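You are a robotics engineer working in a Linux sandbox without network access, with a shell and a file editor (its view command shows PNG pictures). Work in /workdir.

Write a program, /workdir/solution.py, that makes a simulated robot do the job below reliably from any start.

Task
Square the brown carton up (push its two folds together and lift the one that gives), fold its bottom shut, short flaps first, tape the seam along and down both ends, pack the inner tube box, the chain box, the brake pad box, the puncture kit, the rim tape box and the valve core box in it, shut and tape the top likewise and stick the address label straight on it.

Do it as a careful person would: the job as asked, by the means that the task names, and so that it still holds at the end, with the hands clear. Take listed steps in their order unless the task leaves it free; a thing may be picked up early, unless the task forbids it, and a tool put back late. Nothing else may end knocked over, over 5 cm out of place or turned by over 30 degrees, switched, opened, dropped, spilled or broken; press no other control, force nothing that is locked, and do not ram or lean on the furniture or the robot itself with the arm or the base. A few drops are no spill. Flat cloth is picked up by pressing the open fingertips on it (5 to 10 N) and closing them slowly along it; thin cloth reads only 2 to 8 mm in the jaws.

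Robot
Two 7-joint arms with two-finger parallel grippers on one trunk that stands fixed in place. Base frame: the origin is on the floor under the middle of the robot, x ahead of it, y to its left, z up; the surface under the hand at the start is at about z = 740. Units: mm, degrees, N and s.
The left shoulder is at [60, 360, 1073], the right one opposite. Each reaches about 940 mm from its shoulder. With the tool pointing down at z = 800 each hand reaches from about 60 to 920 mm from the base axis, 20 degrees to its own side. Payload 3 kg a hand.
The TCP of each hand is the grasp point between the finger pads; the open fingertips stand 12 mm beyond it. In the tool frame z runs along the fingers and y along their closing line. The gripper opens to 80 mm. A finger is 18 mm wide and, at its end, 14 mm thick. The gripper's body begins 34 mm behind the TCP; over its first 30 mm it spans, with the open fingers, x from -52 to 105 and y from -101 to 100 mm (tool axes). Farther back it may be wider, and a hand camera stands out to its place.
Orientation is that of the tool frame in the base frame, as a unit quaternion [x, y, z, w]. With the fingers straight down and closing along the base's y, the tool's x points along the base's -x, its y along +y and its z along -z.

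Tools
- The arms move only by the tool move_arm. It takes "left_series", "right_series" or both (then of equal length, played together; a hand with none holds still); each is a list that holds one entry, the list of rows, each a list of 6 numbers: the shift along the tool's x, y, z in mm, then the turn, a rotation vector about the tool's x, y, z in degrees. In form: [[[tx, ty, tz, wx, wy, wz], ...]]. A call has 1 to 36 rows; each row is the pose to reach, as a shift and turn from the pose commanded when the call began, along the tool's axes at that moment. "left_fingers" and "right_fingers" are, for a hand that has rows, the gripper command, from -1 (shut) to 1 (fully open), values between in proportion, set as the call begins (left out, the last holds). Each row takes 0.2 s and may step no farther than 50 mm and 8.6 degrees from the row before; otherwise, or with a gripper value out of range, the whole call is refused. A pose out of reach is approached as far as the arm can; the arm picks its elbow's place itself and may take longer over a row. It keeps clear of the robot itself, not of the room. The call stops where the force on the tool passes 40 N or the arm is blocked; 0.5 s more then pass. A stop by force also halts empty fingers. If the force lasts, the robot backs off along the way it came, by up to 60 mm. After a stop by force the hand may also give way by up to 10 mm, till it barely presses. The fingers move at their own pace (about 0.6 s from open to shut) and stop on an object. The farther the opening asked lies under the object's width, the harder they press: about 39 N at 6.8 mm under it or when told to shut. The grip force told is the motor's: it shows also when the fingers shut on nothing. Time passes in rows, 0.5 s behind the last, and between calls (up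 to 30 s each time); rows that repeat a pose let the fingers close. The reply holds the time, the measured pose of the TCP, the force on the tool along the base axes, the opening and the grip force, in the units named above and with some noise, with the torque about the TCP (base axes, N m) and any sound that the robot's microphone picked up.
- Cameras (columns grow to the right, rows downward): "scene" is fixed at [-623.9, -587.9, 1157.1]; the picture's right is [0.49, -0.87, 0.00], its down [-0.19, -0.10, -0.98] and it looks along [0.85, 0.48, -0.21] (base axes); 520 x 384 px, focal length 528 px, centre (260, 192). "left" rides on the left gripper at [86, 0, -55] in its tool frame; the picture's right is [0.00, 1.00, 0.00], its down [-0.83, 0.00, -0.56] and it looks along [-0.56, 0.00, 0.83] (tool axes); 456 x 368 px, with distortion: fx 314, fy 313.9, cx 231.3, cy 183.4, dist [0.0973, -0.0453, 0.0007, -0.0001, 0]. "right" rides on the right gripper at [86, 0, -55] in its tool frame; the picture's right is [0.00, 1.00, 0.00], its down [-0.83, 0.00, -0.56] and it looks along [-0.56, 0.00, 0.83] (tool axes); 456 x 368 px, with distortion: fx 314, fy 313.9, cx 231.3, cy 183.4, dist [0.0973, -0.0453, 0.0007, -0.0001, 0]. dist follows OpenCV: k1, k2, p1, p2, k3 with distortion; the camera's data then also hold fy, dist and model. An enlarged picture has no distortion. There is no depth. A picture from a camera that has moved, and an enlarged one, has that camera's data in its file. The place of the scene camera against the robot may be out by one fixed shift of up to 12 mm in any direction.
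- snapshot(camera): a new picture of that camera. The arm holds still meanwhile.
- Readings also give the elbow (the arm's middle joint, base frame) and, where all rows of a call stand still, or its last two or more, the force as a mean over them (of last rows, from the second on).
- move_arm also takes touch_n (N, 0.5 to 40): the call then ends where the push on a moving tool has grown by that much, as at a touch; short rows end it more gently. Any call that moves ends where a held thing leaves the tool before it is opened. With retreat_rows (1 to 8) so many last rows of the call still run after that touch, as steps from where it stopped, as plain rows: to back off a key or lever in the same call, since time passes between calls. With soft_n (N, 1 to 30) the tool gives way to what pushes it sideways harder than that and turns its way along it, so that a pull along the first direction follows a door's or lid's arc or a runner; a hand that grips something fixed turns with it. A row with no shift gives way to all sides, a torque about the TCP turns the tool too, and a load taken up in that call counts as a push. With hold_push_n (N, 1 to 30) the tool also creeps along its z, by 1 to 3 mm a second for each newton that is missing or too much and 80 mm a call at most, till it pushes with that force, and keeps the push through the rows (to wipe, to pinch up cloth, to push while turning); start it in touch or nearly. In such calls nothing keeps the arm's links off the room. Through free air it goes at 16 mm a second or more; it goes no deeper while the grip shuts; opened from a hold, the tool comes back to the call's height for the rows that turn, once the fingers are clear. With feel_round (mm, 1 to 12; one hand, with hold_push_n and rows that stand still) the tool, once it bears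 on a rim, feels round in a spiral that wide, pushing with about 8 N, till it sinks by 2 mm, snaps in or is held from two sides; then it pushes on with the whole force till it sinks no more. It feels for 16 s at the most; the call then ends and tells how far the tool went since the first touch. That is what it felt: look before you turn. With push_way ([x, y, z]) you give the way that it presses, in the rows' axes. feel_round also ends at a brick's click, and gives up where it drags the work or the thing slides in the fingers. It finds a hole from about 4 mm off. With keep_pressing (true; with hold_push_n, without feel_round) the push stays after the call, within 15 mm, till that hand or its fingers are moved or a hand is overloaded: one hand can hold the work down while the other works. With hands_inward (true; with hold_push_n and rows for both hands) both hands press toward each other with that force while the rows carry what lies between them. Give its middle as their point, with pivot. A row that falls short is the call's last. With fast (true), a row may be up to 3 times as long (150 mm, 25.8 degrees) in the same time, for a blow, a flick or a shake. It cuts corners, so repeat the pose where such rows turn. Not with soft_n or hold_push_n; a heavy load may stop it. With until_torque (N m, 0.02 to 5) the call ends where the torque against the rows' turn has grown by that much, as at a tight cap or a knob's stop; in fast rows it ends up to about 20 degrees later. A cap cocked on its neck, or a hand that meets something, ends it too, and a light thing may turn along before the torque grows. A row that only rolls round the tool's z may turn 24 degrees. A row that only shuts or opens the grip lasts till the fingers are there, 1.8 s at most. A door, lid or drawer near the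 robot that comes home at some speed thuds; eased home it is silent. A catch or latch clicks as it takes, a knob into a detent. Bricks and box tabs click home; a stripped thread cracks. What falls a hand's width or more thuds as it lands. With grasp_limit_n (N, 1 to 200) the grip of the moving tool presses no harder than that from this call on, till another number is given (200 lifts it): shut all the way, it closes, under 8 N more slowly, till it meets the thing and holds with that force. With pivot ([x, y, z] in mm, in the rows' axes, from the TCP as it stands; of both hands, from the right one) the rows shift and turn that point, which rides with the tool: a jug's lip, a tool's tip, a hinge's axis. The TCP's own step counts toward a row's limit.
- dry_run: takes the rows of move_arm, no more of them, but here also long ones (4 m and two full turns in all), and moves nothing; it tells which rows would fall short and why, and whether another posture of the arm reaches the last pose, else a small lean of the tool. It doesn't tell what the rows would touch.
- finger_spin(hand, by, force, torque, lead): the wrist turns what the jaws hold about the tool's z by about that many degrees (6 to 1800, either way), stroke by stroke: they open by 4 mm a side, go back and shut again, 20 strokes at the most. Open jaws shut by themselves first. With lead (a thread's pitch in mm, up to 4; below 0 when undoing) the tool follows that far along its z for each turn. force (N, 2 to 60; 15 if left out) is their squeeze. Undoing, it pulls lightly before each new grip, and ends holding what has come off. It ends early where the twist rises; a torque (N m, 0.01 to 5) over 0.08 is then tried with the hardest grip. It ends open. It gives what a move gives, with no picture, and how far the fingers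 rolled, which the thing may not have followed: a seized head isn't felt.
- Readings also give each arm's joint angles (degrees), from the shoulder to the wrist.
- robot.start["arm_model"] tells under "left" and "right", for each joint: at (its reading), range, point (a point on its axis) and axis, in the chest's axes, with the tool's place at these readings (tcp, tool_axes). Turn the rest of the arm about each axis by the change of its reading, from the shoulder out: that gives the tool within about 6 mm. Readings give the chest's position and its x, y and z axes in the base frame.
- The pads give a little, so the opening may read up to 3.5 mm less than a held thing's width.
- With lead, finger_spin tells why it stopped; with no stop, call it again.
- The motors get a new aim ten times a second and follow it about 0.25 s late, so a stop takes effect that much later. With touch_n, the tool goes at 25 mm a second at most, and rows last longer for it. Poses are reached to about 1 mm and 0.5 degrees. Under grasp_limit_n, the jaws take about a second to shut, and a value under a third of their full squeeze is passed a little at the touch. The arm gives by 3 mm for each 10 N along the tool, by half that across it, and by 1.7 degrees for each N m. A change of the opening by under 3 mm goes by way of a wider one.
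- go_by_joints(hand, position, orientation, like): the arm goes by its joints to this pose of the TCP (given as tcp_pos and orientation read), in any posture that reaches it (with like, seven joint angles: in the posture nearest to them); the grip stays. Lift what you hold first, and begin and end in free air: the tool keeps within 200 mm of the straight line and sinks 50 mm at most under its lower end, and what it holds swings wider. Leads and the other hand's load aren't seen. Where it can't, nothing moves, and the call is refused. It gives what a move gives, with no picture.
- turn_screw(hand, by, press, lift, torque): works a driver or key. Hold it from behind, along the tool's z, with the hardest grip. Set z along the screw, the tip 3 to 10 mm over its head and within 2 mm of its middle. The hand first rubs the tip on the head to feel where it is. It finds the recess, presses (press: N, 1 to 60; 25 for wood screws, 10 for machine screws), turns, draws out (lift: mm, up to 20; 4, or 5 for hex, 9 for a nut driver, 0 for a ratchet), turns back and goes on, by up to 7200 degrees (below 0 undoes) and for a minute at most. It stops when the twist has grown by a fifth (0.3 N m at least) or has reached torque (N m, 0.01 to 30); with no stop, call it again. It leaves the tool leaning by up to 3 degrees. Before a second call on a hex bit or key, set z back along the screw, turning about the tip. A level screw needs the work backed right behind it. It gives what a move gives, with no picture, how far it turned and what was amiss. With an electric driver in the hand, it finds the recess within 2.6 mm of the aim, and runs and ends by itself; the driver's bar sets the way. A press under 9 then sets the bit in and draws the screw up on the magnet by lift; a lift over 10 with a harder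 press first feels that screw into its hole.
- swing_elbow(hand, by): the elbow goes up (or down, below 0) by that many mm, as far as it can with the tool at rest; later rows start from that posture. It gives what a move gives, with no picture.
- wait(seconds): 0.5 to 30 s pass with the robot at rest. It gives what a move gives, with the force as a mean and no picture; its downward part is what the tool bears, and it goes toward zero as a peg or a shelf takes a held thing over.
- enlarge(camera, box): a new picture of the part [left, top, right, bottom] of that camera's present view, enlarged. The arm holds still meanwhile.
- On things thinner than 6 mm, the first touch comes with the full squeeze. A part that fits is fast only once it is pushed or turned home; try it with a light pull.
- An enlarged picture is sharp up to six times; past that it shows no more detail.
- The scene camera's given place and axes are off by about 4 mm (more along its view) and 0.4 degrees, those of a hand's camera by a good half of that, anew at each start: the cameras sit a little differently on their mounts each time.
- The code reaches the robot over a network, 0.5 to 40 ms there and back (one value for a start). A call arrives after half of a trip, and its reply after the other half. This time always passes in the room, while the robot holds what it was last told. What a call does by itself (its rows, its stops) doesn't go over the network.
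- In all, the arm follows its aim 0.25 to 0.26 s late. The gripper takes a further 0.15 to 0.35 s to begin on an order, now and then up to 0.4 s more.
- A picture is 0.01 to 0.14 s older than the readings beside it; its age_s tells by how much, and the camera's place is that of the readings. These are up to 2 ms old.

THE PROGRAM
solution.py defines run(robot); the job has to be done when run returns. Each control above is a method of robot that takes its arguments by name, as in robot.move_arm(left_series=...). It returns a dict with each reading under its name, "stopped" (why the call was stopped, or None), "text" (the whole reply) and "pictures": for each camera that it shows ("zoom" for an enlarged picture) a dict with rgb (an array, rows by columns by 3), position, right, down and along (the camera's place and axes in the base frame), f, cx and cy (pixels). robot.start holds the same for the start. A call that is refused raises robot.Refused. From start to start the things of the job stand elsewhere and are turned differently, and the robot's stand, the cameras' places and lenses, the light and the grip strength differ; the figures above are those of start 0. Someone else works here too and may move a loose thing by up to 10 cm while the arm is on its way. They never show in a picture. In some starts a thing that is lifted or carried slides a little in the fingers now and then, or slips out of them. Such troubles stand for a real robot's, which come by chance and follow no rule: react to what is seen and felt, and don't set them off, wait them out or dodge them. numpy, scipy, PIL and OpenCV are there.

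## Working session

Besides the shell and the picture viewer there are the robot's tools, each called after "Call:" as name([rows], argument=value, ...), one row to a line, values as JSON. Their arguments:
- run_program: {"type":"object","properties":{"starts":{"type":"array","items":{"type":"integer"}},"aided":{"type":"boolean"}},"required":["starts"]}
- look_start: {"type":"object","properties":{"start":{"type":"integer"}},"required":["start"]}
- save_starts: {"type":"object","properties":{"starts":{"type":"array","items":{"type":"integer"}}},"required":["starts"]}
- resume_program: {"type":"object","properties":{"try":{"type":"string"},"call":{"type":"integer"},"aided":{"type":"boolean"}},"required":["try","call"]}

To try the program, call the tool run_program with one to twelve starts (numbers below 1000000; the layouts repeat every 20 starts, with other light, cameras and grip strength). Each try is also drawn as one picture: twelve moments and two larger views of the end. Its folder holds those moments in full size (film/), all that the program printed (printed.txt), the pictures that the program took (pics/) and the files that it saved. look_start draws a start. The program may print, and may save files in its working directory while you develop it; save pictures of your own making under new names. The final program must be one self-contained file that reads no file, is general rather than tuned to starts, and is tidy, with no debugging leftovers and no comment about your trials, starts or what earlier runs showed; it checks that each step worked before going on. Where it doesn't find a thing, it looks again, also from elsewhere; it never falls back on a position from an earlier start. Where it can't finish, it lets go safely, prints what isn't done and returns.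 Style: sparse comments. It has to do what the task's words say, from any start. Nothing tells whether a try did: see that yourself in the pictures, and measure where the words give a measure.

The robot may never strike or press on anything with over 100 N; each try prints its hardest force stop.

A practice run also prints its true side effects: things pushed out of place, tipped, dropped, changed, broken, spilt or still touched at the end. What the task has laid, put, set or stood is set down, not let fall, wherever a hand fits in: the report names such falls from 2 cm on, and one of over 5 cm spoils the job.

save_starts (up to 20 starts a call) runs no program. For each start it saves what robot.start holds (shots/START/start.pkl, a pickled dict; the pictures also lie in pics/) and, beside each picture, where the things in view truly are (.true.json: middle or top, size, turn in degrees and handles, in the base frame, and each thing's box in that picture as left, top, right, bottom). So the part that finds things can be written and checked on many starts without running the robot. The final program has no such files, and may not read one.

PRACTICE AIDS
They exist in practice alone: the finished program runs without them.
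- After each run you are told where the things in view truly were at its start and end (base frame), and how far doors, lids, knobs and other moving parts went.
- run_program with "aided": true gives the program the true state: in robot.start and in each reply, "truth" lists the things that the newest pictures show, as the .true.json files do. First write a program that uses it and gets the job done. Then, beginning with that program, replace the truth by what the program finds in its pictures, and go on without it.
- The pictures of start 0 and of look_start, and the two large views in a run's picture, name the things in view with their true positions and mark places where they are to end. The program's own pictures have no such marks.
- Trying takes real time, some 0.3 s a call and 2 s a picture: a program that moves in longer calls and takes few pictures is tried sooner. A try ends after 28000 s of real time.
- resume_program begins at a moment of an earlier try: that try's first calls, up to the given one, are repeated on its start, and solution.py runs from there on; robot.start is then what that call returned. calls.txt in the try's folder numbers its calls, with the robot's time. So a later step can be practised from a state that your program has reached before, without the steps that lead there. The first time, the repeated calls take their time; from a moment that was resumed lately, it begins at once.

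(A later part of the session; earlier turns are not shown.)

```bash
cd /workdir; wc -l src/*; cat src/a_geom.py src/b_arm.py
```

```text
  156 src/a_geom.py
  301 src/b_arm.py
  220 src/c_vision.py
  214 src/d_things.py
  191 src/e_poses.py
  799 src/f_job.py
   12 src/z_run.py
 1893 total
"""Squares, packs, tapes and labels a carton with two arms, guided by the hand cameras."""
import contextlib
import functools
import itertools

import cv2
import numpy as np
from scipy.spatial.transform import Rotation

TABLE = 740.0
HANDS = ('left', 'right')
X, Y, Z = np.eye(3)
WRIST = -207 * Z


class Failed(Exception):
    """A step did not work; the text says what went wrong."""


class Short(Failed):
    """An arm does not reach a pose."""


class Dropped(Failed):
    """A thing has slipped out of the fingers."""


# ---------------------------------------------------------------- geometry
# A pose is a pair (position, rotation matrix); angles are in degrees.

def vec(*v):
    return np.array(v, float)


def unit(v):
    return v / np.linalg.norm(v)


def sin(a):
    return np.sin(np.radians(a))


def cos(a):
    return np.cos(np.radians(a))


def wrap(a, period=360):
    return (a + period / 2) % period - period / 2


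def heading(a):
    return vec(cos(a), sin(a), 0)


def bearing(v):
    return np.degrees(np.arctan2(v[1], v[0]))


def skew(a):
    return np.array([[0, -a[2], a[1]], [a[2], 0, -a[0]], [-a[1], a[0], 0]])


def rot(axis, a):
    k = skew(axis)
    return np.eye(3) + sin(a) * k + (1 - cos(a)) * k @ k


def angle(R):
    return np.degrees(np.arccos(np.clip((np.trace(R) - 1) / 2, -1, 1)))


def frame(z, x):
    z = unit(z)
    x = unit(x - z * (x @ z))
    return np.column_stack([x, skew(z) @ x, z])


def lean(out, a):
    """Tool pointing down with its camera toward `out` and its wrist leaning that way by `a`."""
    return frame(-Z * cos(a) - out * sin(a), out * cos(a) - Z * sin(a))


def spot(x, y, yaw, z=TABLE):
    return vec(x, y, z), rot(Z, yaw)


def mul(a, b):
    return a[0] + a[1] @ b[0], a[1] @ b[1]


def inv(a):
    return -a[1].T @ a[0], a[1].T


def apply(pose, points):
    return pose[0] + np.asarray(points, float) @ pose[1].T


def shift(pose, d):
    return pose[0] + d, pose[1]


def up(pose, d):
    return shift(pose, d * Z)


def at_height(pose, z):
    return up(pose, z - pose[0][2])


def is_near(a, b, distance, turn):
    return np.linalg.norm(a[0] - b[0]) < distance and angle(a[1].T @ b[1]) < turn


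def between(a, b, k, about=(0, 0, 0)):
    """The pose at the share k of the way from a to b; its point `about` goes straight."""
    turn = Rotation.from_matrix(a[1].T @ b[1]).as_rotvec()
    return touch((1 - k) * apply(a, about) + k * apply(b, about), a[1] @ Rotation.from_rotvec(k * turn).as_matrix(), about)


def paces(a, b, step, turn):
    return int(max(np.linalg.norm(b[0] - a[0]) / step, angle(a[1].T @ b[1]) / turn) + 0.999)


def rows_between(a, b, step, turn):
    n = paces(a, b, step, turn)
    return [between(a, b, (k + 1) / n) for k in range(n)]


def eased(a, b, n=12):
    """Hand poses from a to b that start and end slowly, the wrist going straight."""
    return [between(a, b, (1 - cos(180 * (k + 1) / n)) / 2, WRIST) for k in range(n)]


def touch(p, R, at=(0, 0, 12)):
    """The pose that puts the tool's point `at` on p."""
    return p - R @ vec(*at), R


def rest(R, y0, y1, p, n):
    """The pose in which the fingertips between tool y0 and y1 lie on the plane (p, n), over p."""
    tips = np.array([(x, y, 12) for x in (-9, 9) for y in (y0, y1)]) @ R.T
    mid = tips.mean(0)
    return p - mid + n * (mid @ n - (tips @ n).min()), R


def block(xs, ys, zs):
    return np.array(list(itertools.product(xs, ys, zs)), float)


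def disc(x, y, r, zs):
    return np.array([(x + r * cos(a), y + r * sin(a), z) for a in range(0, 360, 15) for z in zs])


DOWN = lean(-X, 0)


# ---------------------------------------------------------------- arms and room

def solid(pose, xs, ys, zs, radius=0):
    """A box in the frame `pose`, widened in x and y by `radius` with round corners."""
    low, high = np.array([xs, ys, zs], float).T
    return mul(pose, ((low + high) / 2, np.eye(3))), (high - low) / 2, radius


def clearance(points, solids):
    """The least distance from the points to the solids, negative inside, 60 at most."""
    least = 60.0
    for (centre, R), half, radius in solids:
        q = np.abs((points - centre) @ R) - half
        q = q[(q < least + radius).all(1)]
        if len(q):
            flat = np.hypot(*np.maximum(q[:, :2], 0).T) + np.minimum(q[:, :2].max(1), 0) - radius
            d = np.hypot(np.maximum(flat, 0), np.maximum(q[:, 2], 0)) + np.minimum(np.maximum(flat, q[:, 2]), 0)
            least = min(least, d.min())
    return least


def crowding(points, solids, want=15):
    return max(0.0, want - clearance(points, solids)) ** 2 * 45 / want ** 2


def wire(corners, step=11):
    """Points along all lines between the corners."""
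    lines = [np.linspace(a, b, int(np.linalg.norm(a - b) / step) + 2) for a, b in itertools.combinations(corners, 2)]
    points = np.vstack(lines)
    return points[np.unique(np.round(points / step), axis=0, return_index=True)[1]]


HAND_PARTS = (np.vstack([block((-22, 22), (-101, 101), (-34,)), block((-30, 30), (-101, 101), (-64, -98))]),
              block((-52, -30), (-22, 22), (-38, -78)),
              np.vstack([block((x,), (-15, 15), (z,)) for x, z in ((89, -51), (105, -64), (70, -58), (90, -85), (30, -73))]),
              disc(0, 0, 50, (-105, -150, -200))[::2])
HAND_POINTS = np.vstack([*HAND_PARTS, *(wire(part, 14) for part in HAND_PARTS[:3])])


def hand_points(pose, gap):
    fingers = [(x, s * (gap / 2 + y), z) for s in (1, -1) for x in (-9, 0, 9)
               for y, z in ((0, 12), (14, 12), (15, 0), (19, -11), (24, -22))]
    return apply(pose, np.vstack([HAND_POINTS, fingers]))


def choose(options, troubles):
    """Of (cost, option) pairs, the total and option with the least cost plus the sum of troubles(option)."""
    best = np.inf, None
    for cost, option in sorted(options, key=lambda pair: pair[0]):
        if cost >= best[0]:
            break
        for more in troubles(option):
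            cost += more
            if cost >= best[0]:
                break
        else:
            best = cost, option
    return best


class Arm:
    """The kinematics of one arm, for many poses at once."""

    def __init__(self, start, hand):
        model, chest = start['arm_model'][hand], vec(*start['chest position'])
        self.at = vec(*model['at'])
        self.low, self.high = np.array(model['range'], float).T
        self.points = np.array(model['point']) + chest
        self.axes = np.array([unit(vec(*a)) for a in model['axis']])
        tool = np.array(model['tool_axes'], float)
        self.tool = vec(*model['tcp']) + chest, frame(tool[2], tool[0])
        self.shoulder, self.sense = self.points[0], np.sign(self.axes[0][2])

    def forward(self, q):
        R, t, points, axes = np.tile(np.eye(3), (len(q), 1, 1)), np.zeros((len(q), 3)), [], []
        for point, axis, a in zip(self.points, self.axes, (q - self.at).T):
            points.append(R @ point + t)
            axes.append(R @ axis)
            R = R @ rot(axis, a[:, None, None])
            t = points[-1] - R @ point
        return R @ self.tool[0] + t, R @ self.tool[1], np.stack(points, 1), np.stack(axes, 1)

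    def leeway(self, pose):
        """The least and the most that the pose may move ahead for the wrist to be at a handy distance from the shoulder."""
        x, y, z = apply(pose, WRIST) - self.shoulder
        return np.sqrt(np.maximum(vec(330, 770) ** 2 - y ** 2 - z ** 2, 0)) - x

    def split(self, pose):
        """The pose as the arm's bearing, a tilt from the vertical and a twist within the last joint's range."""
        z = pose[1][:, 2]
        towards = bearing(apply(pose, WRIST) - self.shoulder)
        tilt = vec(z[1], -z[0], 0) / np.sinc(np.arccos(np.clip(-z[2], -1, 1)) / np.pi)
        twist = bearing(Rotation.from_rotvec(-tilt).apply(-pose[1][:, 0]))
        middle = towards + 45 * self.sense
        return towards, tilt, middle + wrap(twist - middle)

    def descend(self, poses, seeds, aside=None, steps=22, bend=20):
        """Joint angles for the poses by the least change from the seeds, as the robot itself picks them, and their strain.

        The strain is zero with room to spare; it grows near a joint's end and where the wrist is bent by less than `bend`.
        aside: how far the elbow is to stand to the left of its highest place."""
        q = np.clip(np.array(seeds, float), self.low + 1, self.high - 1)
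        goal, turn = np.array([p for p, _ in poses]), np.array([R for _, R in poses])
        for _ in range(steps):
            p, R, points, axes = self.forward(q)
            error = np.hstack([(goal - p) / 300, Rotation.from_matrix(turn @ R.transpose(0, 2, 1)).as_rotvec()])
            J = np.concatenate([np.cross(axes, p[:, None] - points) / 300, axes], 2)
            miss = 300 * np.linalg.norm(error, axis=1)
            if aside is not None:
                left = np.cross(Z, points[:, 5] - self.shoulder)
                left /= 900 * np.linalg.norm(left, axis=1, keepdims=True)
                J = np.dstack([J, np.cross(axes, points[:, 3:4] - points) @ left[..., None] * (np.arange(7) < 3)[:, None]])
                error = np.column_stack([error, np.divide(aside, 900) - ((points[:, 3] - self.shoulder) * left).sum(1)])
            step = (J @ np.linalg.solve(J.transpose(0, 2, 1) @ J + 1e-3 * np.eye(J.shape[2]), error[..., None]))[..., 0]
            step *= 0.35 / np.maximum(np.abs(step).max(1, keepdims=True), 0.35)
            q = np.clip(q + np.degrees(step), self.low + 1, self.high - 1)
        bent = np.hypot(np.maximum(q[:, 5] * cos(q[:, 4]), 0), q[:, 5] * sin(q[:, 4])) if aside is not None else np.abs(q[:, 5])
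        spare = np.column_stack([q - self.low, self.high - q, (q[:, 3] - 35) / 2, 172 - q[:, 3], 10 + (bent - bend) / 2]).min(1)
        return q, np.maximum(10 - spare, 0) ** 2 / 3 + 8 * np.maximum(miss - 1.5, 0)

    def postures(self, poses, aside=0):
        return self.descend(poses, [(self.sense * b, 0, 0, 120, 0, 60, self.sense * (b - t)) for b, _, t in map(self.split, poses)], aside)

    def solve(self, poses):
        """Joint angles and strain for each pose, with the elbow up where that will do and else swung aside."""
        q, strain = self.postures(poses)
        for aside in (-110, 110):
            hard = np.flatnonzero(strain > 8)
            if len(hard):
                other, more = self.descend([poses[i] for i in hard], q[hard], aside)
                better = more + 8 < strain[hard]
                q[hard[better]], strain[hard[better]] = other[better], more[better] + 8
        return q, strain

    def follow(self, q, poses):
        """The worst strain on the way through the poses, for each of the postures q at the first one."""
        worst = np.zeros(len(q))
        for a, b in zip(poses, poses[1:]):
            for pose in rows_between(a, b, 40, 7):
                before, (q, strain) = q, self.descend([pose] * len(q), q, steps=4, bend=10)
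                # A shoulder that has to swing round fast pulls the hand off its path.
                worst = np.maximum(worst, strain + np.maximum(np.abs(q - before)[:, 0] - 9, 0) ** 2 / 2)
        return worst

    def strain(self, poses):
        return self.solve(poses)[1]


class Robot:
    """Moves the hands along poses in the base frame and takes pictures."""

    def __init__(self, robot):
        self.robot, self.reply = robot, robot.start
        self.arm = {h: Arm(robot.start, h) for h in HANDS}
        self.aim = {h: self.pose(h) for h in HANDS}
        self.above = TABLE + 130
        self.stuck = set()

    def pose(self, hand):
        return vec(*self.reply[hand + '_tcp_pos']), Rotation.from_quat(self.reply[hand + '_orientation']).as_matrix()

    def force(self, hand):
        return vec(*self.reply[hand + '_ft_force'])

    def gap(self, hand):
        return self.reply[hand + '_finger_gap']

    def heard(self, sound):
        return any(sound in line for line in self.reply['text'].splitlines() if line.startswith('heard'))

    def series(self, hand, poses):
        local = [mul(inv(self.aim[hand]), pose) for pose in poses]
        return [[np.r_[p, Rotation.from_matrix(R).as_rotvec(degrees=True)].tolist() for p, R in local]]

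    def settle(self, hand):
        """Takes the hand's aim from where it stands, allowing for how the arm gives under load."""
        (p, R), force = self.pose(hand), self.force(hand)
        self.aim[hand] = p - R @ (R.T @ force * (0.15, 0.15, 0.3)) * (np.linalg.norm(force) > 2), R

    def move(self, left=None, right=None, gaps=None, step=40, turn=7.5, hold=0, **options):
        """Moves the hands together through a pose or a list of poses.

        gaps: the opening of both moving hands, or a dict by hand."""
        ways = {h: w if isinstance(w, list) else [w] for h, w in zip(HANDS, (left, right)) if w is not None}
        if not isinstance(gaps, dict):
            gaps = {} if gaps is None else dict.fromkeys(ways, gaps)
        ways = {h: [self.aim[h]] + ways.get(h, [self.aim[h]]) for h in {**ways, **gaps}}
        rows = {h: [] for h in ways}
        for i in range(max(map(len, ways.values())) - 1):
            legs = {h: (w[min(i, len(w) - 1)], w[min(i + 1, len(w) - 1)]) for h, w in ways.items()}
            n = max(paces(a, b, step, turn) for a, b in legs.values()) or int(i == 0)
            for h, (a, b) in legs.items():
                rows[h] += [between(a, b, (k + 1) / n) for k in range(n)]
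        rows = {h: r + r[-1:] * hold for h, r in rows.items()}
        while any(rows.values()):
            n = min([k for h, r in rows.items() for k, (_, R) in enumerate(r) if angle(self.aim[h][1].T @ R) > 170] + [36])
            call = {h + '_fingers': float(np.clip(gap / 40 - 1, -1, 1)) for h, gap in gaps.items()}
            for h, r in rows.items():
                call[h + '_series'] = self.series(h, r[:n])
                self.aim[h], rows[h] = r[:n][-1], r[n:]
            self.reply = self.robot.move_arm(**call, **options)
            short = [h for h in rows if np.linalg.norm(self.pose(h)[0] - self.aim[h][0]) > 14
                     or angle(self.pose(h)[1].T @ self.aim[h][1]) > 6]
            if self.reply['stopped'] or short:
                for h in HANDS if self.reply['stopped'] else short:
                    self.settle(h)
                if not self.reply['stopped']:
                    self.stuck.update(short)
                    raise Short(f'the {short[0]} hand fell short of a pose')
                if 'touch_n' in options and 'left the tool' not in self.reply['stopped']:
                    return
                self.check()

    def check(self):
        if self.reply['stopped']:
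            raise (Dropped if 'left the tool' in self.reply['stopped'] else Failed)(self.reply['stopped'])

    def go(self, hand, pose, seed=None):
        """Goes to a pose by the joints, into the posture that the arm's model picks or the one nearest to a seed."""
        q = (self.arm[hand].solve([pose]) if seed is None else self.arm[hand].descend([pose], [seed]))[0][0]
        try:
            self.reply = self.robot.go_by_joints(hand=hand, position=pose[0].tolist(), like=q.tolist(),
                                                 orientation=Rotation.from_matrix(pose[1]).as_quat().tolist())
        except self.robot.Refused as refusal:
            raise Short(str(refusal))
        self.settle(hand)
        self.stuck.discard(hand)
        self.check()

    def unwind(self, hand):
        """Undoes the twist that an upper arm gathers over many moves."""
        if abs(self.reply[hand + '_joint angles'][2]) > 20:
            with contextlib.suppress(Short):
                self.go(hand, self.aim[hand])

    def lifted(self, pose, more=0):
        return up(pose, max(0, self.above + more - hand_points(pose, 80)[:, 2].min()))

    def prepare(self, hand, poses):
        """Swings the elbow beforehand, in free air, if the arm would come near its limits on the way through the poses."""
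        arm, over = self.arm[hand], self.lifted(self.aim[hand], 30)
        asides = vec(0, -50, 50, -100, 100, -160, 160)
        present = arm.follow([self.reply[hand + '_joint angles']], [self.aim[hand], *poses])[0] + 50 * (hand in self.stuck)
        if present > 5:
            q = arm.postures([over] * len(asides), asides)[0]
            costs = arm.follow(q, [over, *poses]) + np.abs(asides) / 50 + 3
            if costs.min() < present:
                with contextlib.suppress(Short):
                    self.move(**{hand: over})
                    self.go(hand, over, q[costs.argmin()])

    def routes(self, goals):
        """By hand, poses on the way to its goal that keep every part of it over the level `above`."""
        ways = {}
        for hand, goal in goals.items():
            ends = [np.r_[pose[0], tilt, twist] for pose in (self.aim[hand], goal) for _, tilt, twist in [self.arm[hand].split(pose)]]
            ways[hand] = [self.lifted((v[:3], Rotation.from_rotvec(v[3:6]).as_matrix() @ rot(Z, v[6]) @ DOWN))
                          for v in np.linspace(*ends, 4)]
        if len(ways) == 2 and max(angle(way[0][1].T @ way[-1][1]) for way in ways.values()) > 20:
            # The hands turn only while they are well apart.
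            apart = [(apply(a, -70 * Z) - apply(b, -70 * Z)) * (1, 1, 0) for a, b in zip(*ways.values())]
            push = [unit(d) * max(0, 320 - np.linalg.norm(d)) / 2 for d in apart]
            ways = {hand: [way[0], *(shift(pose, side * d) for pose, d in zip(way, push)), way[-1]]
                    for (hand, way), side in zip(ways.items(), (1, -1))}
        for k in range(1, len(ways[hand]) - 1):
            least, most = np.array([self.arm[hand].leeway(way[k]) for hand, way in ways.items()]).T
            ahead = max(least.max(), min(0, most.min()))
            for way in ways.values():
                way[k] = shift(way[k], ahead * X)
        return ways

    def travel(self, left=None, right=None, gaps=None, then=None):
        """Moves the hands through free air: up, across and down.

        then: by hand, poses that have to be reached afterwards."""
        goals = {hand: goal for hand, goal in zip(HANDS, (left, right)) if goal is not None}
        for hand in goals:
            self.settle(hand)
        if any(np.hypot(*(goal[0] - self.aim[hand][0])[:2]) > 25 or angle(self.aim[hand][1].T @ goal[1]) > 10
               for hand, goal in goals.items()):
            ways = self.routes(goals)
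            try:
                self.move(**ways, gaps=gaps, step=48, turn=8.4)
            except Short:
                for hand, way in ways.items():
                    self.go(hand, up(way[-2], 60), self.arm[hand].solve(way[-1:])[0][0])
                self.move(**{hand: way[-1] for hand, way in ways.items()}, gaps=gaps)
            gaps = None
        for hand, poses in (then or {}).items():
            self.prepare(hand, [goals[hand], *poses])
        if gaps is not None or any(np.linalg.norm(goal[0] - self.aim[hand][0]) > 0.5 for hand, goal in goals.items()):
            self.move(**goals, gaps=gaps)

    def look(self, hand):
        picture = self.robot.snapshot(camera=hand)['pictures'][hand]
        other = HANDS[hand == 'left']
        tool, gap = self.pose(other), self.gap(other)
        hidden = [apply(tool, part * 1.1) for part in (*HAND_PARTS, block((-12, 12), (-gap / 2 - 20, gap / 2 + 20), (-34, 14)))]
        return View(picture, self.pose(hand), self.gap(hand), hidden)
```

```bash
cd /workdir; sed -n 1,420p src/f_job.py
```

```text
# ---------------------------------------------------------------- the job

SURVEY = (((440, 330), (440, -300)), ((680, 330), (680, -300)), ((680, 20), None), ((440, 20), None))
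SPLAYED, SHUT = -66, 64
FOOT = wire(block((-113.5, 113.5), (-78.5, 78.5), (10,)), 14)
FLAT_MIDDLE = -75 * Y


def place_of(pose):
    return vec(*pose[0][:2], bearing(pose[1][:, 0]))


def hands_at(carton):
    """The hands that take the +y and the -y side of the flat or lying carton."""
    return HANDS if carton[1][1, 1] > -0.4 else HANDS[::-1]


def askew(carton, hands):
    return abs(wrap(place_of(carton)[2] + 180 * (hands != HANDS)))


def box_solid(p):
    return solid(spot(*p[:3]), (-p[3] / 2, p[3] / 2), (-p[4] / 2, p[4] / 2), (0, p[5]))


def feeder_solid(label):
    return solid(spot(*label), (-57, 85), (-60, 60), (0, 75))


def carton_solids(carton, rim, flaps):
    found = [solid(carton, (-114, 114), (-79, 79), (0, rim))]
    for (kind, side), a in zip(FLAPS, flaps):
        hinge, out, along, face = flap_frame(kind, side, rim, a)
        half = 108 if kind == 'long' else 73
        flap = mul(carton, (hinge, np.column_stack([np.cross(along, face), along, face])))
        found.append(solid(flap, (-half, half), (0, 76), (0, 4)))
    return found


class Job:
    """What is known about the bench, and the steps. Each step looks before it acts and may be run again."""

    def __init__(self, robot):
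        self.bot = Robot(robot)
        self.flat = self.tube = self.carton = self.gun = self.label = self.leaflet = self.edge = None
        self.rim, self.flaps = RIM_BOTTOM_UP, vec(0, 0, 0, 0)
        self.goods, self.fallen = {}, set()
        self.gun_home = self.handle = None
        self.troubled = 0  # how often the present step has failed
        self.clamped, self.held = False, {}  # held: by hand, the pose and opening with which its load is put back

    # ---- looking

    def scan(self, offset=(0, 0)):
        views = []
        for targets in SURVEY:
            poses = {hand: camera_pose(vec(*np.add(xy, offset), TABLE), -X, 14 + (xy[0] - 440) / 22, 495)
                     for hand, xy in zip(HANDS, targets) if xy}
            self.bot.travel(**poses, gaps=80)
            views += [self.bot.look(hand) for hand in poses]
        return views

    def seek(self, what, finder, *sources):
        """What the finder makes of the first set of views in which it finds the thing."""
        for source in sources:
            found = finder(source())
            if found is not None:
                return found
        raise Failed(f'the {what} is not to be seen')

    def look_around(self, pose, height, turn=0, distance=430):
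        """Pictures from both hands, one on each side of something of that height."""
        poses = [camera_pose(up(pose, height / 2)[0], side * heading(90 + turn), 36, distance) for side in (1, -1)]
        self.bot.travel(*poses, gaps=80)
        for hand in HANDS:
            self.bot.unwind(hand)
        return [self.bot.look(hand) for hand in HANDS]

    def around(self, pose, height):
        return [functools.partial(self.look_around, pose, height, *case) for case in ((0, 430), (-25, 480), (20, 480))]

    def see_flat(self):
        self.flat = spot(*self.seek('flat carton', lambda views: find_flat(views, self.flat[0][:2]),
                                    *self.around((apply(self.flat, FLAT_MIDDLE), None), 0), self.scan))

    def see_carton(self):
        p = self.seek('carton', lambda views: find_carton(views, self.rim, place_of(self.carton), self.flaps),
                      *self.around(self.carton, self.rim + 40))
        self.carton, self.shear, self.flaps = spot(*p[:3]), p[3], p[4:]

    def is_free(self, p, name):
        """Whether a box could stand at p, given the other things on the bench."""
        return (p[0] > self.edge - 20 and np.linalg.norm(p[:2] - self.flat[0][:2]) < 620
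                and clearance(vec(*p[:2], TABLE + 10)[None], self.solids(name, carton=True)) > 4)

    def close_in(self, what, hand, place, finder, grasp, height, gap):
        """Hovers over a loose thing until it is seen twice in one place, and returns that."""
        def hover(dz, opening):
            pose = grasp(place)
            over = up(pose, dz)
            while clearance(hand_points(over, opening), self.solids(what, carton=True)) < 0:
                over = up(over, 40)
            self.bot.travel(**{hand: over}, gaps=opening, then={hand: [pose]})
            return [self.bot.look(hand)]
        for looks in range(6):
            before, place = place, self.seek(what, lambda views: finder(views, place),
                                             lambda: hover(height, gap), lambda: hover(300, 80), self.scan)
            if looks and np.linalg.norm(place[:2] - before[:2]) < 6:
                return place
        raise Failed(f'the {what} is not seen twice in one place')

    def survey(self):
        scans = [functools.cache(functools.partial(self.scan, offset)) for offset in ((0, 0), (-70, 90), (60, -70))]
        self.edge = find_edge(scans[0]())
        self.flat = spot(*self.seek('flat carton', find_flat, *scans))
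        self.gun = self.seek('tape gun', find_gun, *scans)
        self.label = self.seek('address label', find_label, *scans)
        self.leaflet = find_leaflet(scans[0](), self.flat[0][:2] + (290, -40))
        self.goods = {}
        for name in sorted(GOODS, key=lambda name: (GOODS[name][1] is None, -GOODS[name][0][0])):
            self.goods[name] = self.seek(name, lambda views: find_box(views, name, lambda p: self.is_free(p, name)), *scans)

    # ---- planning

    def solids(self, but=None, carton=False):
        """The things that stand on the bench."""
        gun = gun_pose(self.gun)
        found = [box_solid(p) for name, p in self.goods.items() if name != but]
        found.append(feeder_solid(self.label))
        if but != 'tape gun':
            found += [solid(gun, (-295, -163), (19, 41), (-30, 13)), solid(gun, (-70, 14), (-14, 22), (-30, 28)),
                      solid(gun, (-175, -60), (15, 75), (-30, -26)), solid(gun, (-105, -105), (57, 57), (-30, 28), 52.5)]
        if self.leaflet is not None:
            found.append(solid(mul(spot(*self.leaflet), (0 * Z, rot(Y, 36))), (0, 200), (-230, 230), (0, 330)))
        if carton and self.carton is None:
            found.append(solid(self.flat, (-127, 127), (-260, 110), (0, 20)))
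        elif carton:
            found += carton_solids(self.carton, self.rim, self.flaps)
        return found

    def best_place(self, places, work, hands=HANDS, more=lambda place: 0):
        """Of (cost, place) pairs, the place at which the hands reach the poses of `work` with the most room."""
        places, solids = sorted(places, key=lambda pair: pair[0])[:400], self.solids()
        strain = sum(self.bot.arm[hand].postures([mul(place, pose) for _, place in places for pose in poses])[1]
                     .reshape(len(places), -1).max(1) for hand, poses in zip(hands, work))
        points = np.vstack([hand_points(pose, 80) for poses in work for pose in poses])

        def troubles(place):
            yield crowding(apply(place, points), solids)
            yield more(place)
        return choose([(cost + extra, place) for (cost, place), extra in zip(places, strain)], troubles)[1]

    def plan(self, now, yaws, work, more=lambda place: 0):
        """A free place on the bench for the standing carton, near `now`."""
        solids = self.solids()
        places = [spot(x, y, yaw) for x in np.arange(max(self.edge + 60, 380), 660, 22) for y in range(-132, 201, 22) for yaw in yaws]
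        return self.best_place([(0.01 * np.linalg.norm(place[0] - now[0]) + crowding(apply(place, FOOT), solids, 20)
                                 + max(0, self.edge + 5 - apply(place, FOOT)[:, 0].min()) / 6, place) for place in places], work, more=more)

    def plan_drag(self):
        """The way along which to slide the flat carton so that the fingers get at its folds."""
        flat, solids, foot = self.flat, self.solids(), underside(0, 0)
        room = min(clearance(apply(flat, foot), solids), 10)

        def way(goal):
            return [between(flat, goal, k, FLAT_MIDDLE) for k in np.linspace(0, 1, 6)]

        def troubles(goal):
            yield max(0, self.edge + 30 - apply(goal, block((0,), (-260, 110), (0,)))[:, 0].min()) / 3
            yield from (max(0, room - clearance(apply(place, foot), solids)) ** 2 for place in way(goal)[::-1])
            yield self.plan_touch(goal)[0] + askew(goal, hands_at(flat)) / 12
        moves = itertools.product(range(-60, 61, 20), range(-48, 49, 12), range(-18, 19, 6))
        return way(choose([(4 * any((dx, dy, turn)) + np.hypot(dx, dy) / 25 + abs(turn) / 15,
                            touch(apply(flat, FLAT_MIDDLE) + (dx, dy, 0), rot(Z, turn) @ flat[1], FLAT_MIDDLE))
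                           for dx, dy, turn in moves], troubles)[1])

    def plan_tube(self, touches):
        """Where the carton is to lie once it is squared."""
        flat, solids, foot = self.flat, self.solids(), underside(90, 0)
        places = [mul(flat, spot(dx, dy, turn, 0)) for dx in range(-150, 151, 25) for dy in range(-175, -24, 25) for turn in range(-63, 64, 9)]
        places = [(np.linalg.norm(place[0] - apply(flat, -80 * Y)) / 60 + angle(place[1].T @ flat[1]) / 40 + askew(place, hands_at(flat)) / 12
                   + crowding(apply(place, foot), solids)
                   + max(0, self.edge + 70 - place[0][0]) / 3, place) for place in places]
        work = joined(both(on_fold, (*touches, *LOWERING[0]), (*touches, *LOWERING[-1])), both(on_tube, (-18, (-30, -30))))
        passing = [(a, np.vstack([underside(a, tip), *(hand_points(on_fold(side, *touches, a, tip, 0), 50 - 30 * side) for side in (1, -1))]))
                   for a, tip, _ in OPENING[10::3]]
        return self.best_place(places, work, hands_at(flat),
                               lambda place: max(crowding(apply(sliding(flat, place, a), points), solids, 8) for a, points in passing))

    def plan_touch(self, flat):
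        """The cost of, and the place and twist for, the fingers at the folds of the flat carton."""
        solids = self.solids()

        def crowded(touches):
            for side, gap, weight in ((-1, 80, 0.5), (1, 40, 0.25)):
                yield crowding(hand_points(mul(flat, on_fold(side, *touches, 2, 0, -6)), gap), solids, 10) * weight
        return choose([(abs(x + 10) / 30 + abs(twist) / 15, (x, twist)) for x in (-40, -25, -10, 15, 40) for twist in (-50, -25, 0, 25, 50)], crowded)

    def station(self):
        """The place at which the long flaps are folded and the seam is taped."""
        rim = self.rim
        work = joined(both(on_end, (-20, rim - 27, 15)), both(on_long, (rim, min(self.flaps[2:]), 0, 30), (rim, 90)),
                      [[on_seam(rim, 0), beside_seam(rim, 0)],
                       [taping(rim, *case) for case in ((150, 63, 0), (140, -52, 0), (-127, -60, 56), (-160, 83, 20))]])
        hand = hand_points(self.gun_grasp(self.gun), 55)
        gun = apply(mul(taping(rim, 145, -52, 0), inv(GUN_GRIP)), np.vstack([disc(0, 0, 15, (-28, 28)), disc(-105, 57, 53, (-28, 28))]))
        solids = self.solids()

        def more(place):
            return (crowding(hand, [solid(place, (-114, 114), (-79, 79), (0, rim + 60))], 20) + crowding(apply(place, gun), solids)
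                    + abs(bearing(place[1][:, 0]) - 36) / 8)
        return self.plan(self.carton, range(18, 55, 6), work, more)

    # ---- taking and leaving things

    def squeeze(self):
        """The force with which the hands press toward each other."""
        bot = self.bot
        return (bot.force('left') - bot.force('right')) @ unit(bot.aim['left'][0] - bot.aim['right'][0]) / 2

    def clamp(self, carton, grip, later, hands=HANDS, gap=80, lift=0):
        """Takes the carton between both hands with grip(side, press), and returns their poses in its frame."""
        def at(press, dz=0):
            return dict(zip(hands, carried(both(grip, (press,)), up(carton, dz))))
        self.bot.travel(**{hand: poses[0] for hand, poses in at(-18).items()}, gaps=gap,
                        then=dict(zip(hands, carried(both(grip, (2,)), carton, *later))))
        press, dz = 2, 0
        while press < 16:
            self.bot.move(**at(press, dz), step=8, hold=2)
            self.clamped = self.squeeze() > 4
            if self.squeeze() < 11:
                press += (13.5 - self.squeeze()) / 3.2
            elif dz < lift:
                dz = lift
            else:
                return both(grip, (press,))
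        raise Failed('the hands do not get hold of the carton')

    def bear(self, *ways, **options):
        """Moves the hands that hold the carton."""
        self.bot.move(*ways, **options)
        if self.squeeze() < 2.5:
            self.clamped = False
            raise Failed('the carton has slipped out of the hands')

    def set_down(self, place, held, clear):
        self.bot.move(*carried(held, up(place, 7)), step=20)
        self.bot.move(*carried(held, place), step=3, hold=1)
        self.clamped = False
        self.bot.move(*carried(clear, place), step=7)

    def drag(self, way):
        """Slides the flat carton with the fingertips pressed on it."""
        bot, hands = self.bot, hands_at(self.flat)

        def on(presses, *places):
            return {hand: [mul(place, on_flat(side, press)) for place in places] for hand, side, press in zip(hands, (1, -1), presses)}
        presses = np.zeros(2)
        bot.travel(**{hand: poses[0] for hand, poses in on(presses - 25, self.flat).items()}, gaps=80, then=on(presses, *way))
        for _ in range(3):
            bot.move(**on(presses, self.flat), step=6, hold=2)
            presses += [(6 - bot.force(hand)[2]) / 3.3 for hand in hands]
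        bot.move(**on(presses, *way), step=10, turn=3, hold=1)
        self.flat = way[-1]
        bot.move(**on(presses - 30, self.flat), step=15)

    def carry(self, goal):
        def grip(side, press):
            return on_end(side, press, self.rim - 27, 15)
        way = [between(self.carton, goal, k) for k in np.linspace(0, 1, 8)]
        lift = 7 if clearance(np.vstack([apply(place, FOOT) for place in way]), self.solids()) > 8 else 68
        held = self.clamp(self.carton, grip, [up(way[4], lift), goal])
        self.bear(*carried(held, *(up(place, lift) for place in way)), step=20)
        self.carton = goal
        self.set_down(goal, held, both(grip, (-20,)))

    def sweep(self, pose, cases, **options):
        self.bot.move(*carried(both(pose, *cases), self.carton), **options)

    def start_at(self, pose, first, last, gap):
        begins, ends = zip(*carried(both(pose, first, last), self.carton))
        self.bot.travel(*begins, gaps=gap, then={hand: [end] for hand, end in zip(HANDS, ends)})

    def reach(self, what, hand, grasp, opening):
        bot = self.bot
        bot.travel(**{hand: up(grasp, 45)}, gaps=opening)
        bot.move(**{hand: grasp}, step=8, touch_n=9)
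        if bot.pose(hand)[0][2] > grasp[0][2] + 6:
            raise Failed(f'the fingers do not get round the {what}')

    def grip(self, what, hand, width, opening):
        self.bot.move(gaps={hand: 0}, hold=5)
        if abs(self.bot.gap(hand) - width) > 4.5:
            self.bot.move(gaps={hand: opening}, hold=3)
            raise Failed(f'the {what} is not in the hand')

    def put(self, hand, pose, opening, leeway=np.inf, touch_n=3.5):
        """Lowers what the hand holds until it touches, and leaves it there."""
        bot = self.bot
        bot.travel(**{hand: up(pose, 50)}, then={hand: [pose]} if hand == 'left' else None)
        bot.move(**{hand: up(pose, -10)}, step=4, touch_n=touch_n)
        if bot.pose(hand)[0][2] - pose[0][2] > leeway:
            raise Failed('something is in the way')
        bot.move(gaps={hand: opening}, hold=3)
        del self.held[hand]
        bot.move(**{hand: up(bot.aim[hand], 110)}, step=30)

    def let_go(self):
        """Sets down what the hands hold and draws them back from the work."""
        bot = self.bot
        for hand in HANDS:
            bot.settle(hand)
        if self.clamped:
            self.clamped = False
            bot.move(*(up(bot.aim[hand], -200) for hand in HANDS), step=5, touch_n=6)
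            apart = 22 * unit(bot.aim['left'][0] - bot.aim['right'][0])
            bot.move(shift(bot.aim['left'], apart), shift(bot.aim['right'], -apart), step=8)
        back = [shift(pose, -20 * pose[1][:, 2] * (hand not in self.held)) for hand, pose in bot.aim.items()]
        levels = bot.above + 40, bot.above + (200 if 'right' in self.held else 40)
        for hand, pose, z in zip(HANDS[::-1], back[::-1], levels[::-1]):
            with contextlib.suppress(Short):
                bot.move(**{hand: [pose, at_height(pose, max(pose[0][2], z))]}, step=20)
        if 'left' in self.held:
            self.put('left', *self.held['left'])
        if 'right' in self.held:
            self.put_gun_back()

    # ---- the steps

    def plan_clamp(self, tube):
        """The cost and the rolls of the two hands for taking the lying carton by its ends."""
        solids, plans = self.solids(), []
        for hand, side in zip(hands_at(tube), (1, -1)):
            def troubles(roll):
                pose = mul(tube, on_tube(side, -18, (roll, roll)))
                yield crowding(hand_points(pose, 72), solids)
                yield self.bot.arm[hand].strain([pose])[0]
            plans.append(choose([(abs(roll + 35) / 6, roll) for roll in (-35, -25, -15, -45)], troubles))
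        costs, rolls = zip(*plans)
        return sum(costs), rolls

    def square(self):
        """Pushes the two folds together, lifts the one that gives, and presses past square so that it stays."""
        if self.tube is not None:
            p = find_tube(self.look_around(self.tube, 157), place_of(self.tube))
            if p is not None and abs(p[3]) < 35:
                self.tube, self.shear = spot(*p[:3]), p[3]
                return
            self.tube = None
        self.see_flat()
        way = self.plan_drag()
        if not is_near(way[-1], self.flat, 5, 3):
            self.drag(way)
            self.see_flat()
        bot, flat, hands = self.bot, self.flat, hands_at(self.flat)
        touches = self.plan_touch(flat)[1]
        tube = self.plan_tube(touches)

        def folds(*cases, slid=0):
            return {hand: [mul(sliding(flat, tube, case[0] + 90 * slid), on_fold(side, *touches, *case)) for case in cases]
                    for hand, side in zip(hands, (1, -1))}
        opening, lowering = folds(*OPENING), folds(*LOWERING, slid=1)
        # Coming from over the carton, the fingers can't land on something that lies beside a fold.
        bot.travel(**{hand: poses[0] for hand, poses in folds((2, 0, 12, 60)).items()}, gaps=dict(zip(hands, (40, 80))),
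                   then={hand: opening[hand][::3] + lowering[hand] for hand in hands})
        seen, share = fit([(v, v.card, flat_model) for v in map(bot.look, HANDS)], place_of(flat), (15, 15, 10))
        if self.troubled < 2 and (share < 0.3 or (np.abs((seen - place_of(flat))[:2] @ flat[1][:2, :2]) > (25, 12)).any()):
            raise Failed('the flat carton has been moved')
        bot.move(**folds((2, 0, 12, 14), (2, 0, -7, 14), (2, 0, -7, 8)), step=12)
        bot.move(**folds((2, 0, -7)), step=4, hold=1)
        bot.move(**folds((2, 0, 7)), step=2, hold=2)
        if min(side * bot.force(hand) @ flat[1][:, 1] for hand, side in zip(hands, (1, -1))) < 4:
            raise Failed('the fingers do not bear on the two folds')
        self.tube, bot.above = tube, TABLE + 190
        bot.move(**opening, step=10, hold=2)
        bot.move(**lowering, step=10, hold=2)
        plus, minus = folds((92, 5, -10), (92, 5, -12, 8), (92, 5, -70, 50), slid=1).values()
        bot.move(**dict(zip(hands, (plus[0], minus[1]))), step=4)
        bot.move(**dict(zip(hands, (up(plus[0], 100), minus[2]))))
        self.see_tube()
        if abs(self.shear) > 35:
            raise Failed('the carton does not stay open')

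    def see_tube(self):
        p = self.seek('squared carton', lambda views: find_tube(views, place_of(self.tube)), *self.around(self.tube, 157))
        self.tube, self.shear = spot(*p[:3]), p[3]

    def tube_at(self, height, aside=0):
        return mul(self.tube, ((height * sin(self.shear) + aside) * Y, np.eye(3)))

    def make_room(self):
        """Pushes the lying carton aside where a hand could not get at its end."""
        foot = wire(block((-125, 125), (-114, 114), (10,)), 20)

        def troubles(aside):
            yield crowding(apply(self.tube_at(0, aside), foot), self.solids(), 5)
            yield self.plan_clamp(self.tube_at(TUBE_GRIP, aside))[0]
        aside = choose([(8 * (aside != 0) + abs(aside) / 15, aside) for aside in range(-80, 81, 20)], troubles)[1]
        if aside:
            side = -np.sign(aside)
            hand = hands_at(self.tube)[int(side < 0)]
            push = [mul(self.tube_at(130), touch(vec(0, side * (113.5 - press), 130), lean(side * Y, 22), (-9, 0, 12)))
                    for press in (-25, abs(aside), abs(aside) - 25)]
            self.bot.travel(**{hand: push[0]}, gaps=72, then={hand: push})
            self.bot.move(**{hand: push}, step=8)
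            self.tube = self.tube_at(0, aside)
            self.see_tube()

    def stand_up(self):
        """Stands the tube on its top flaps."""
        if self.carton is not None:
            return
        self.make_room()
        tube = self.tube_at(TUBE_GRIP)
        hands, rolls = hands_at(tube), self.plan_clamp(tube)[1]
        order = 1 if hands == HANDS else -1
        standing = mul((0 * Z, rot(Z, 90 - 90 * order)), TUBE_STANDING)
        work = joined(carried(both(on_tube, (-15, rolls)), standing)[::order], both(on_short, (self.rim, 0), (self.rim, 170)),
```

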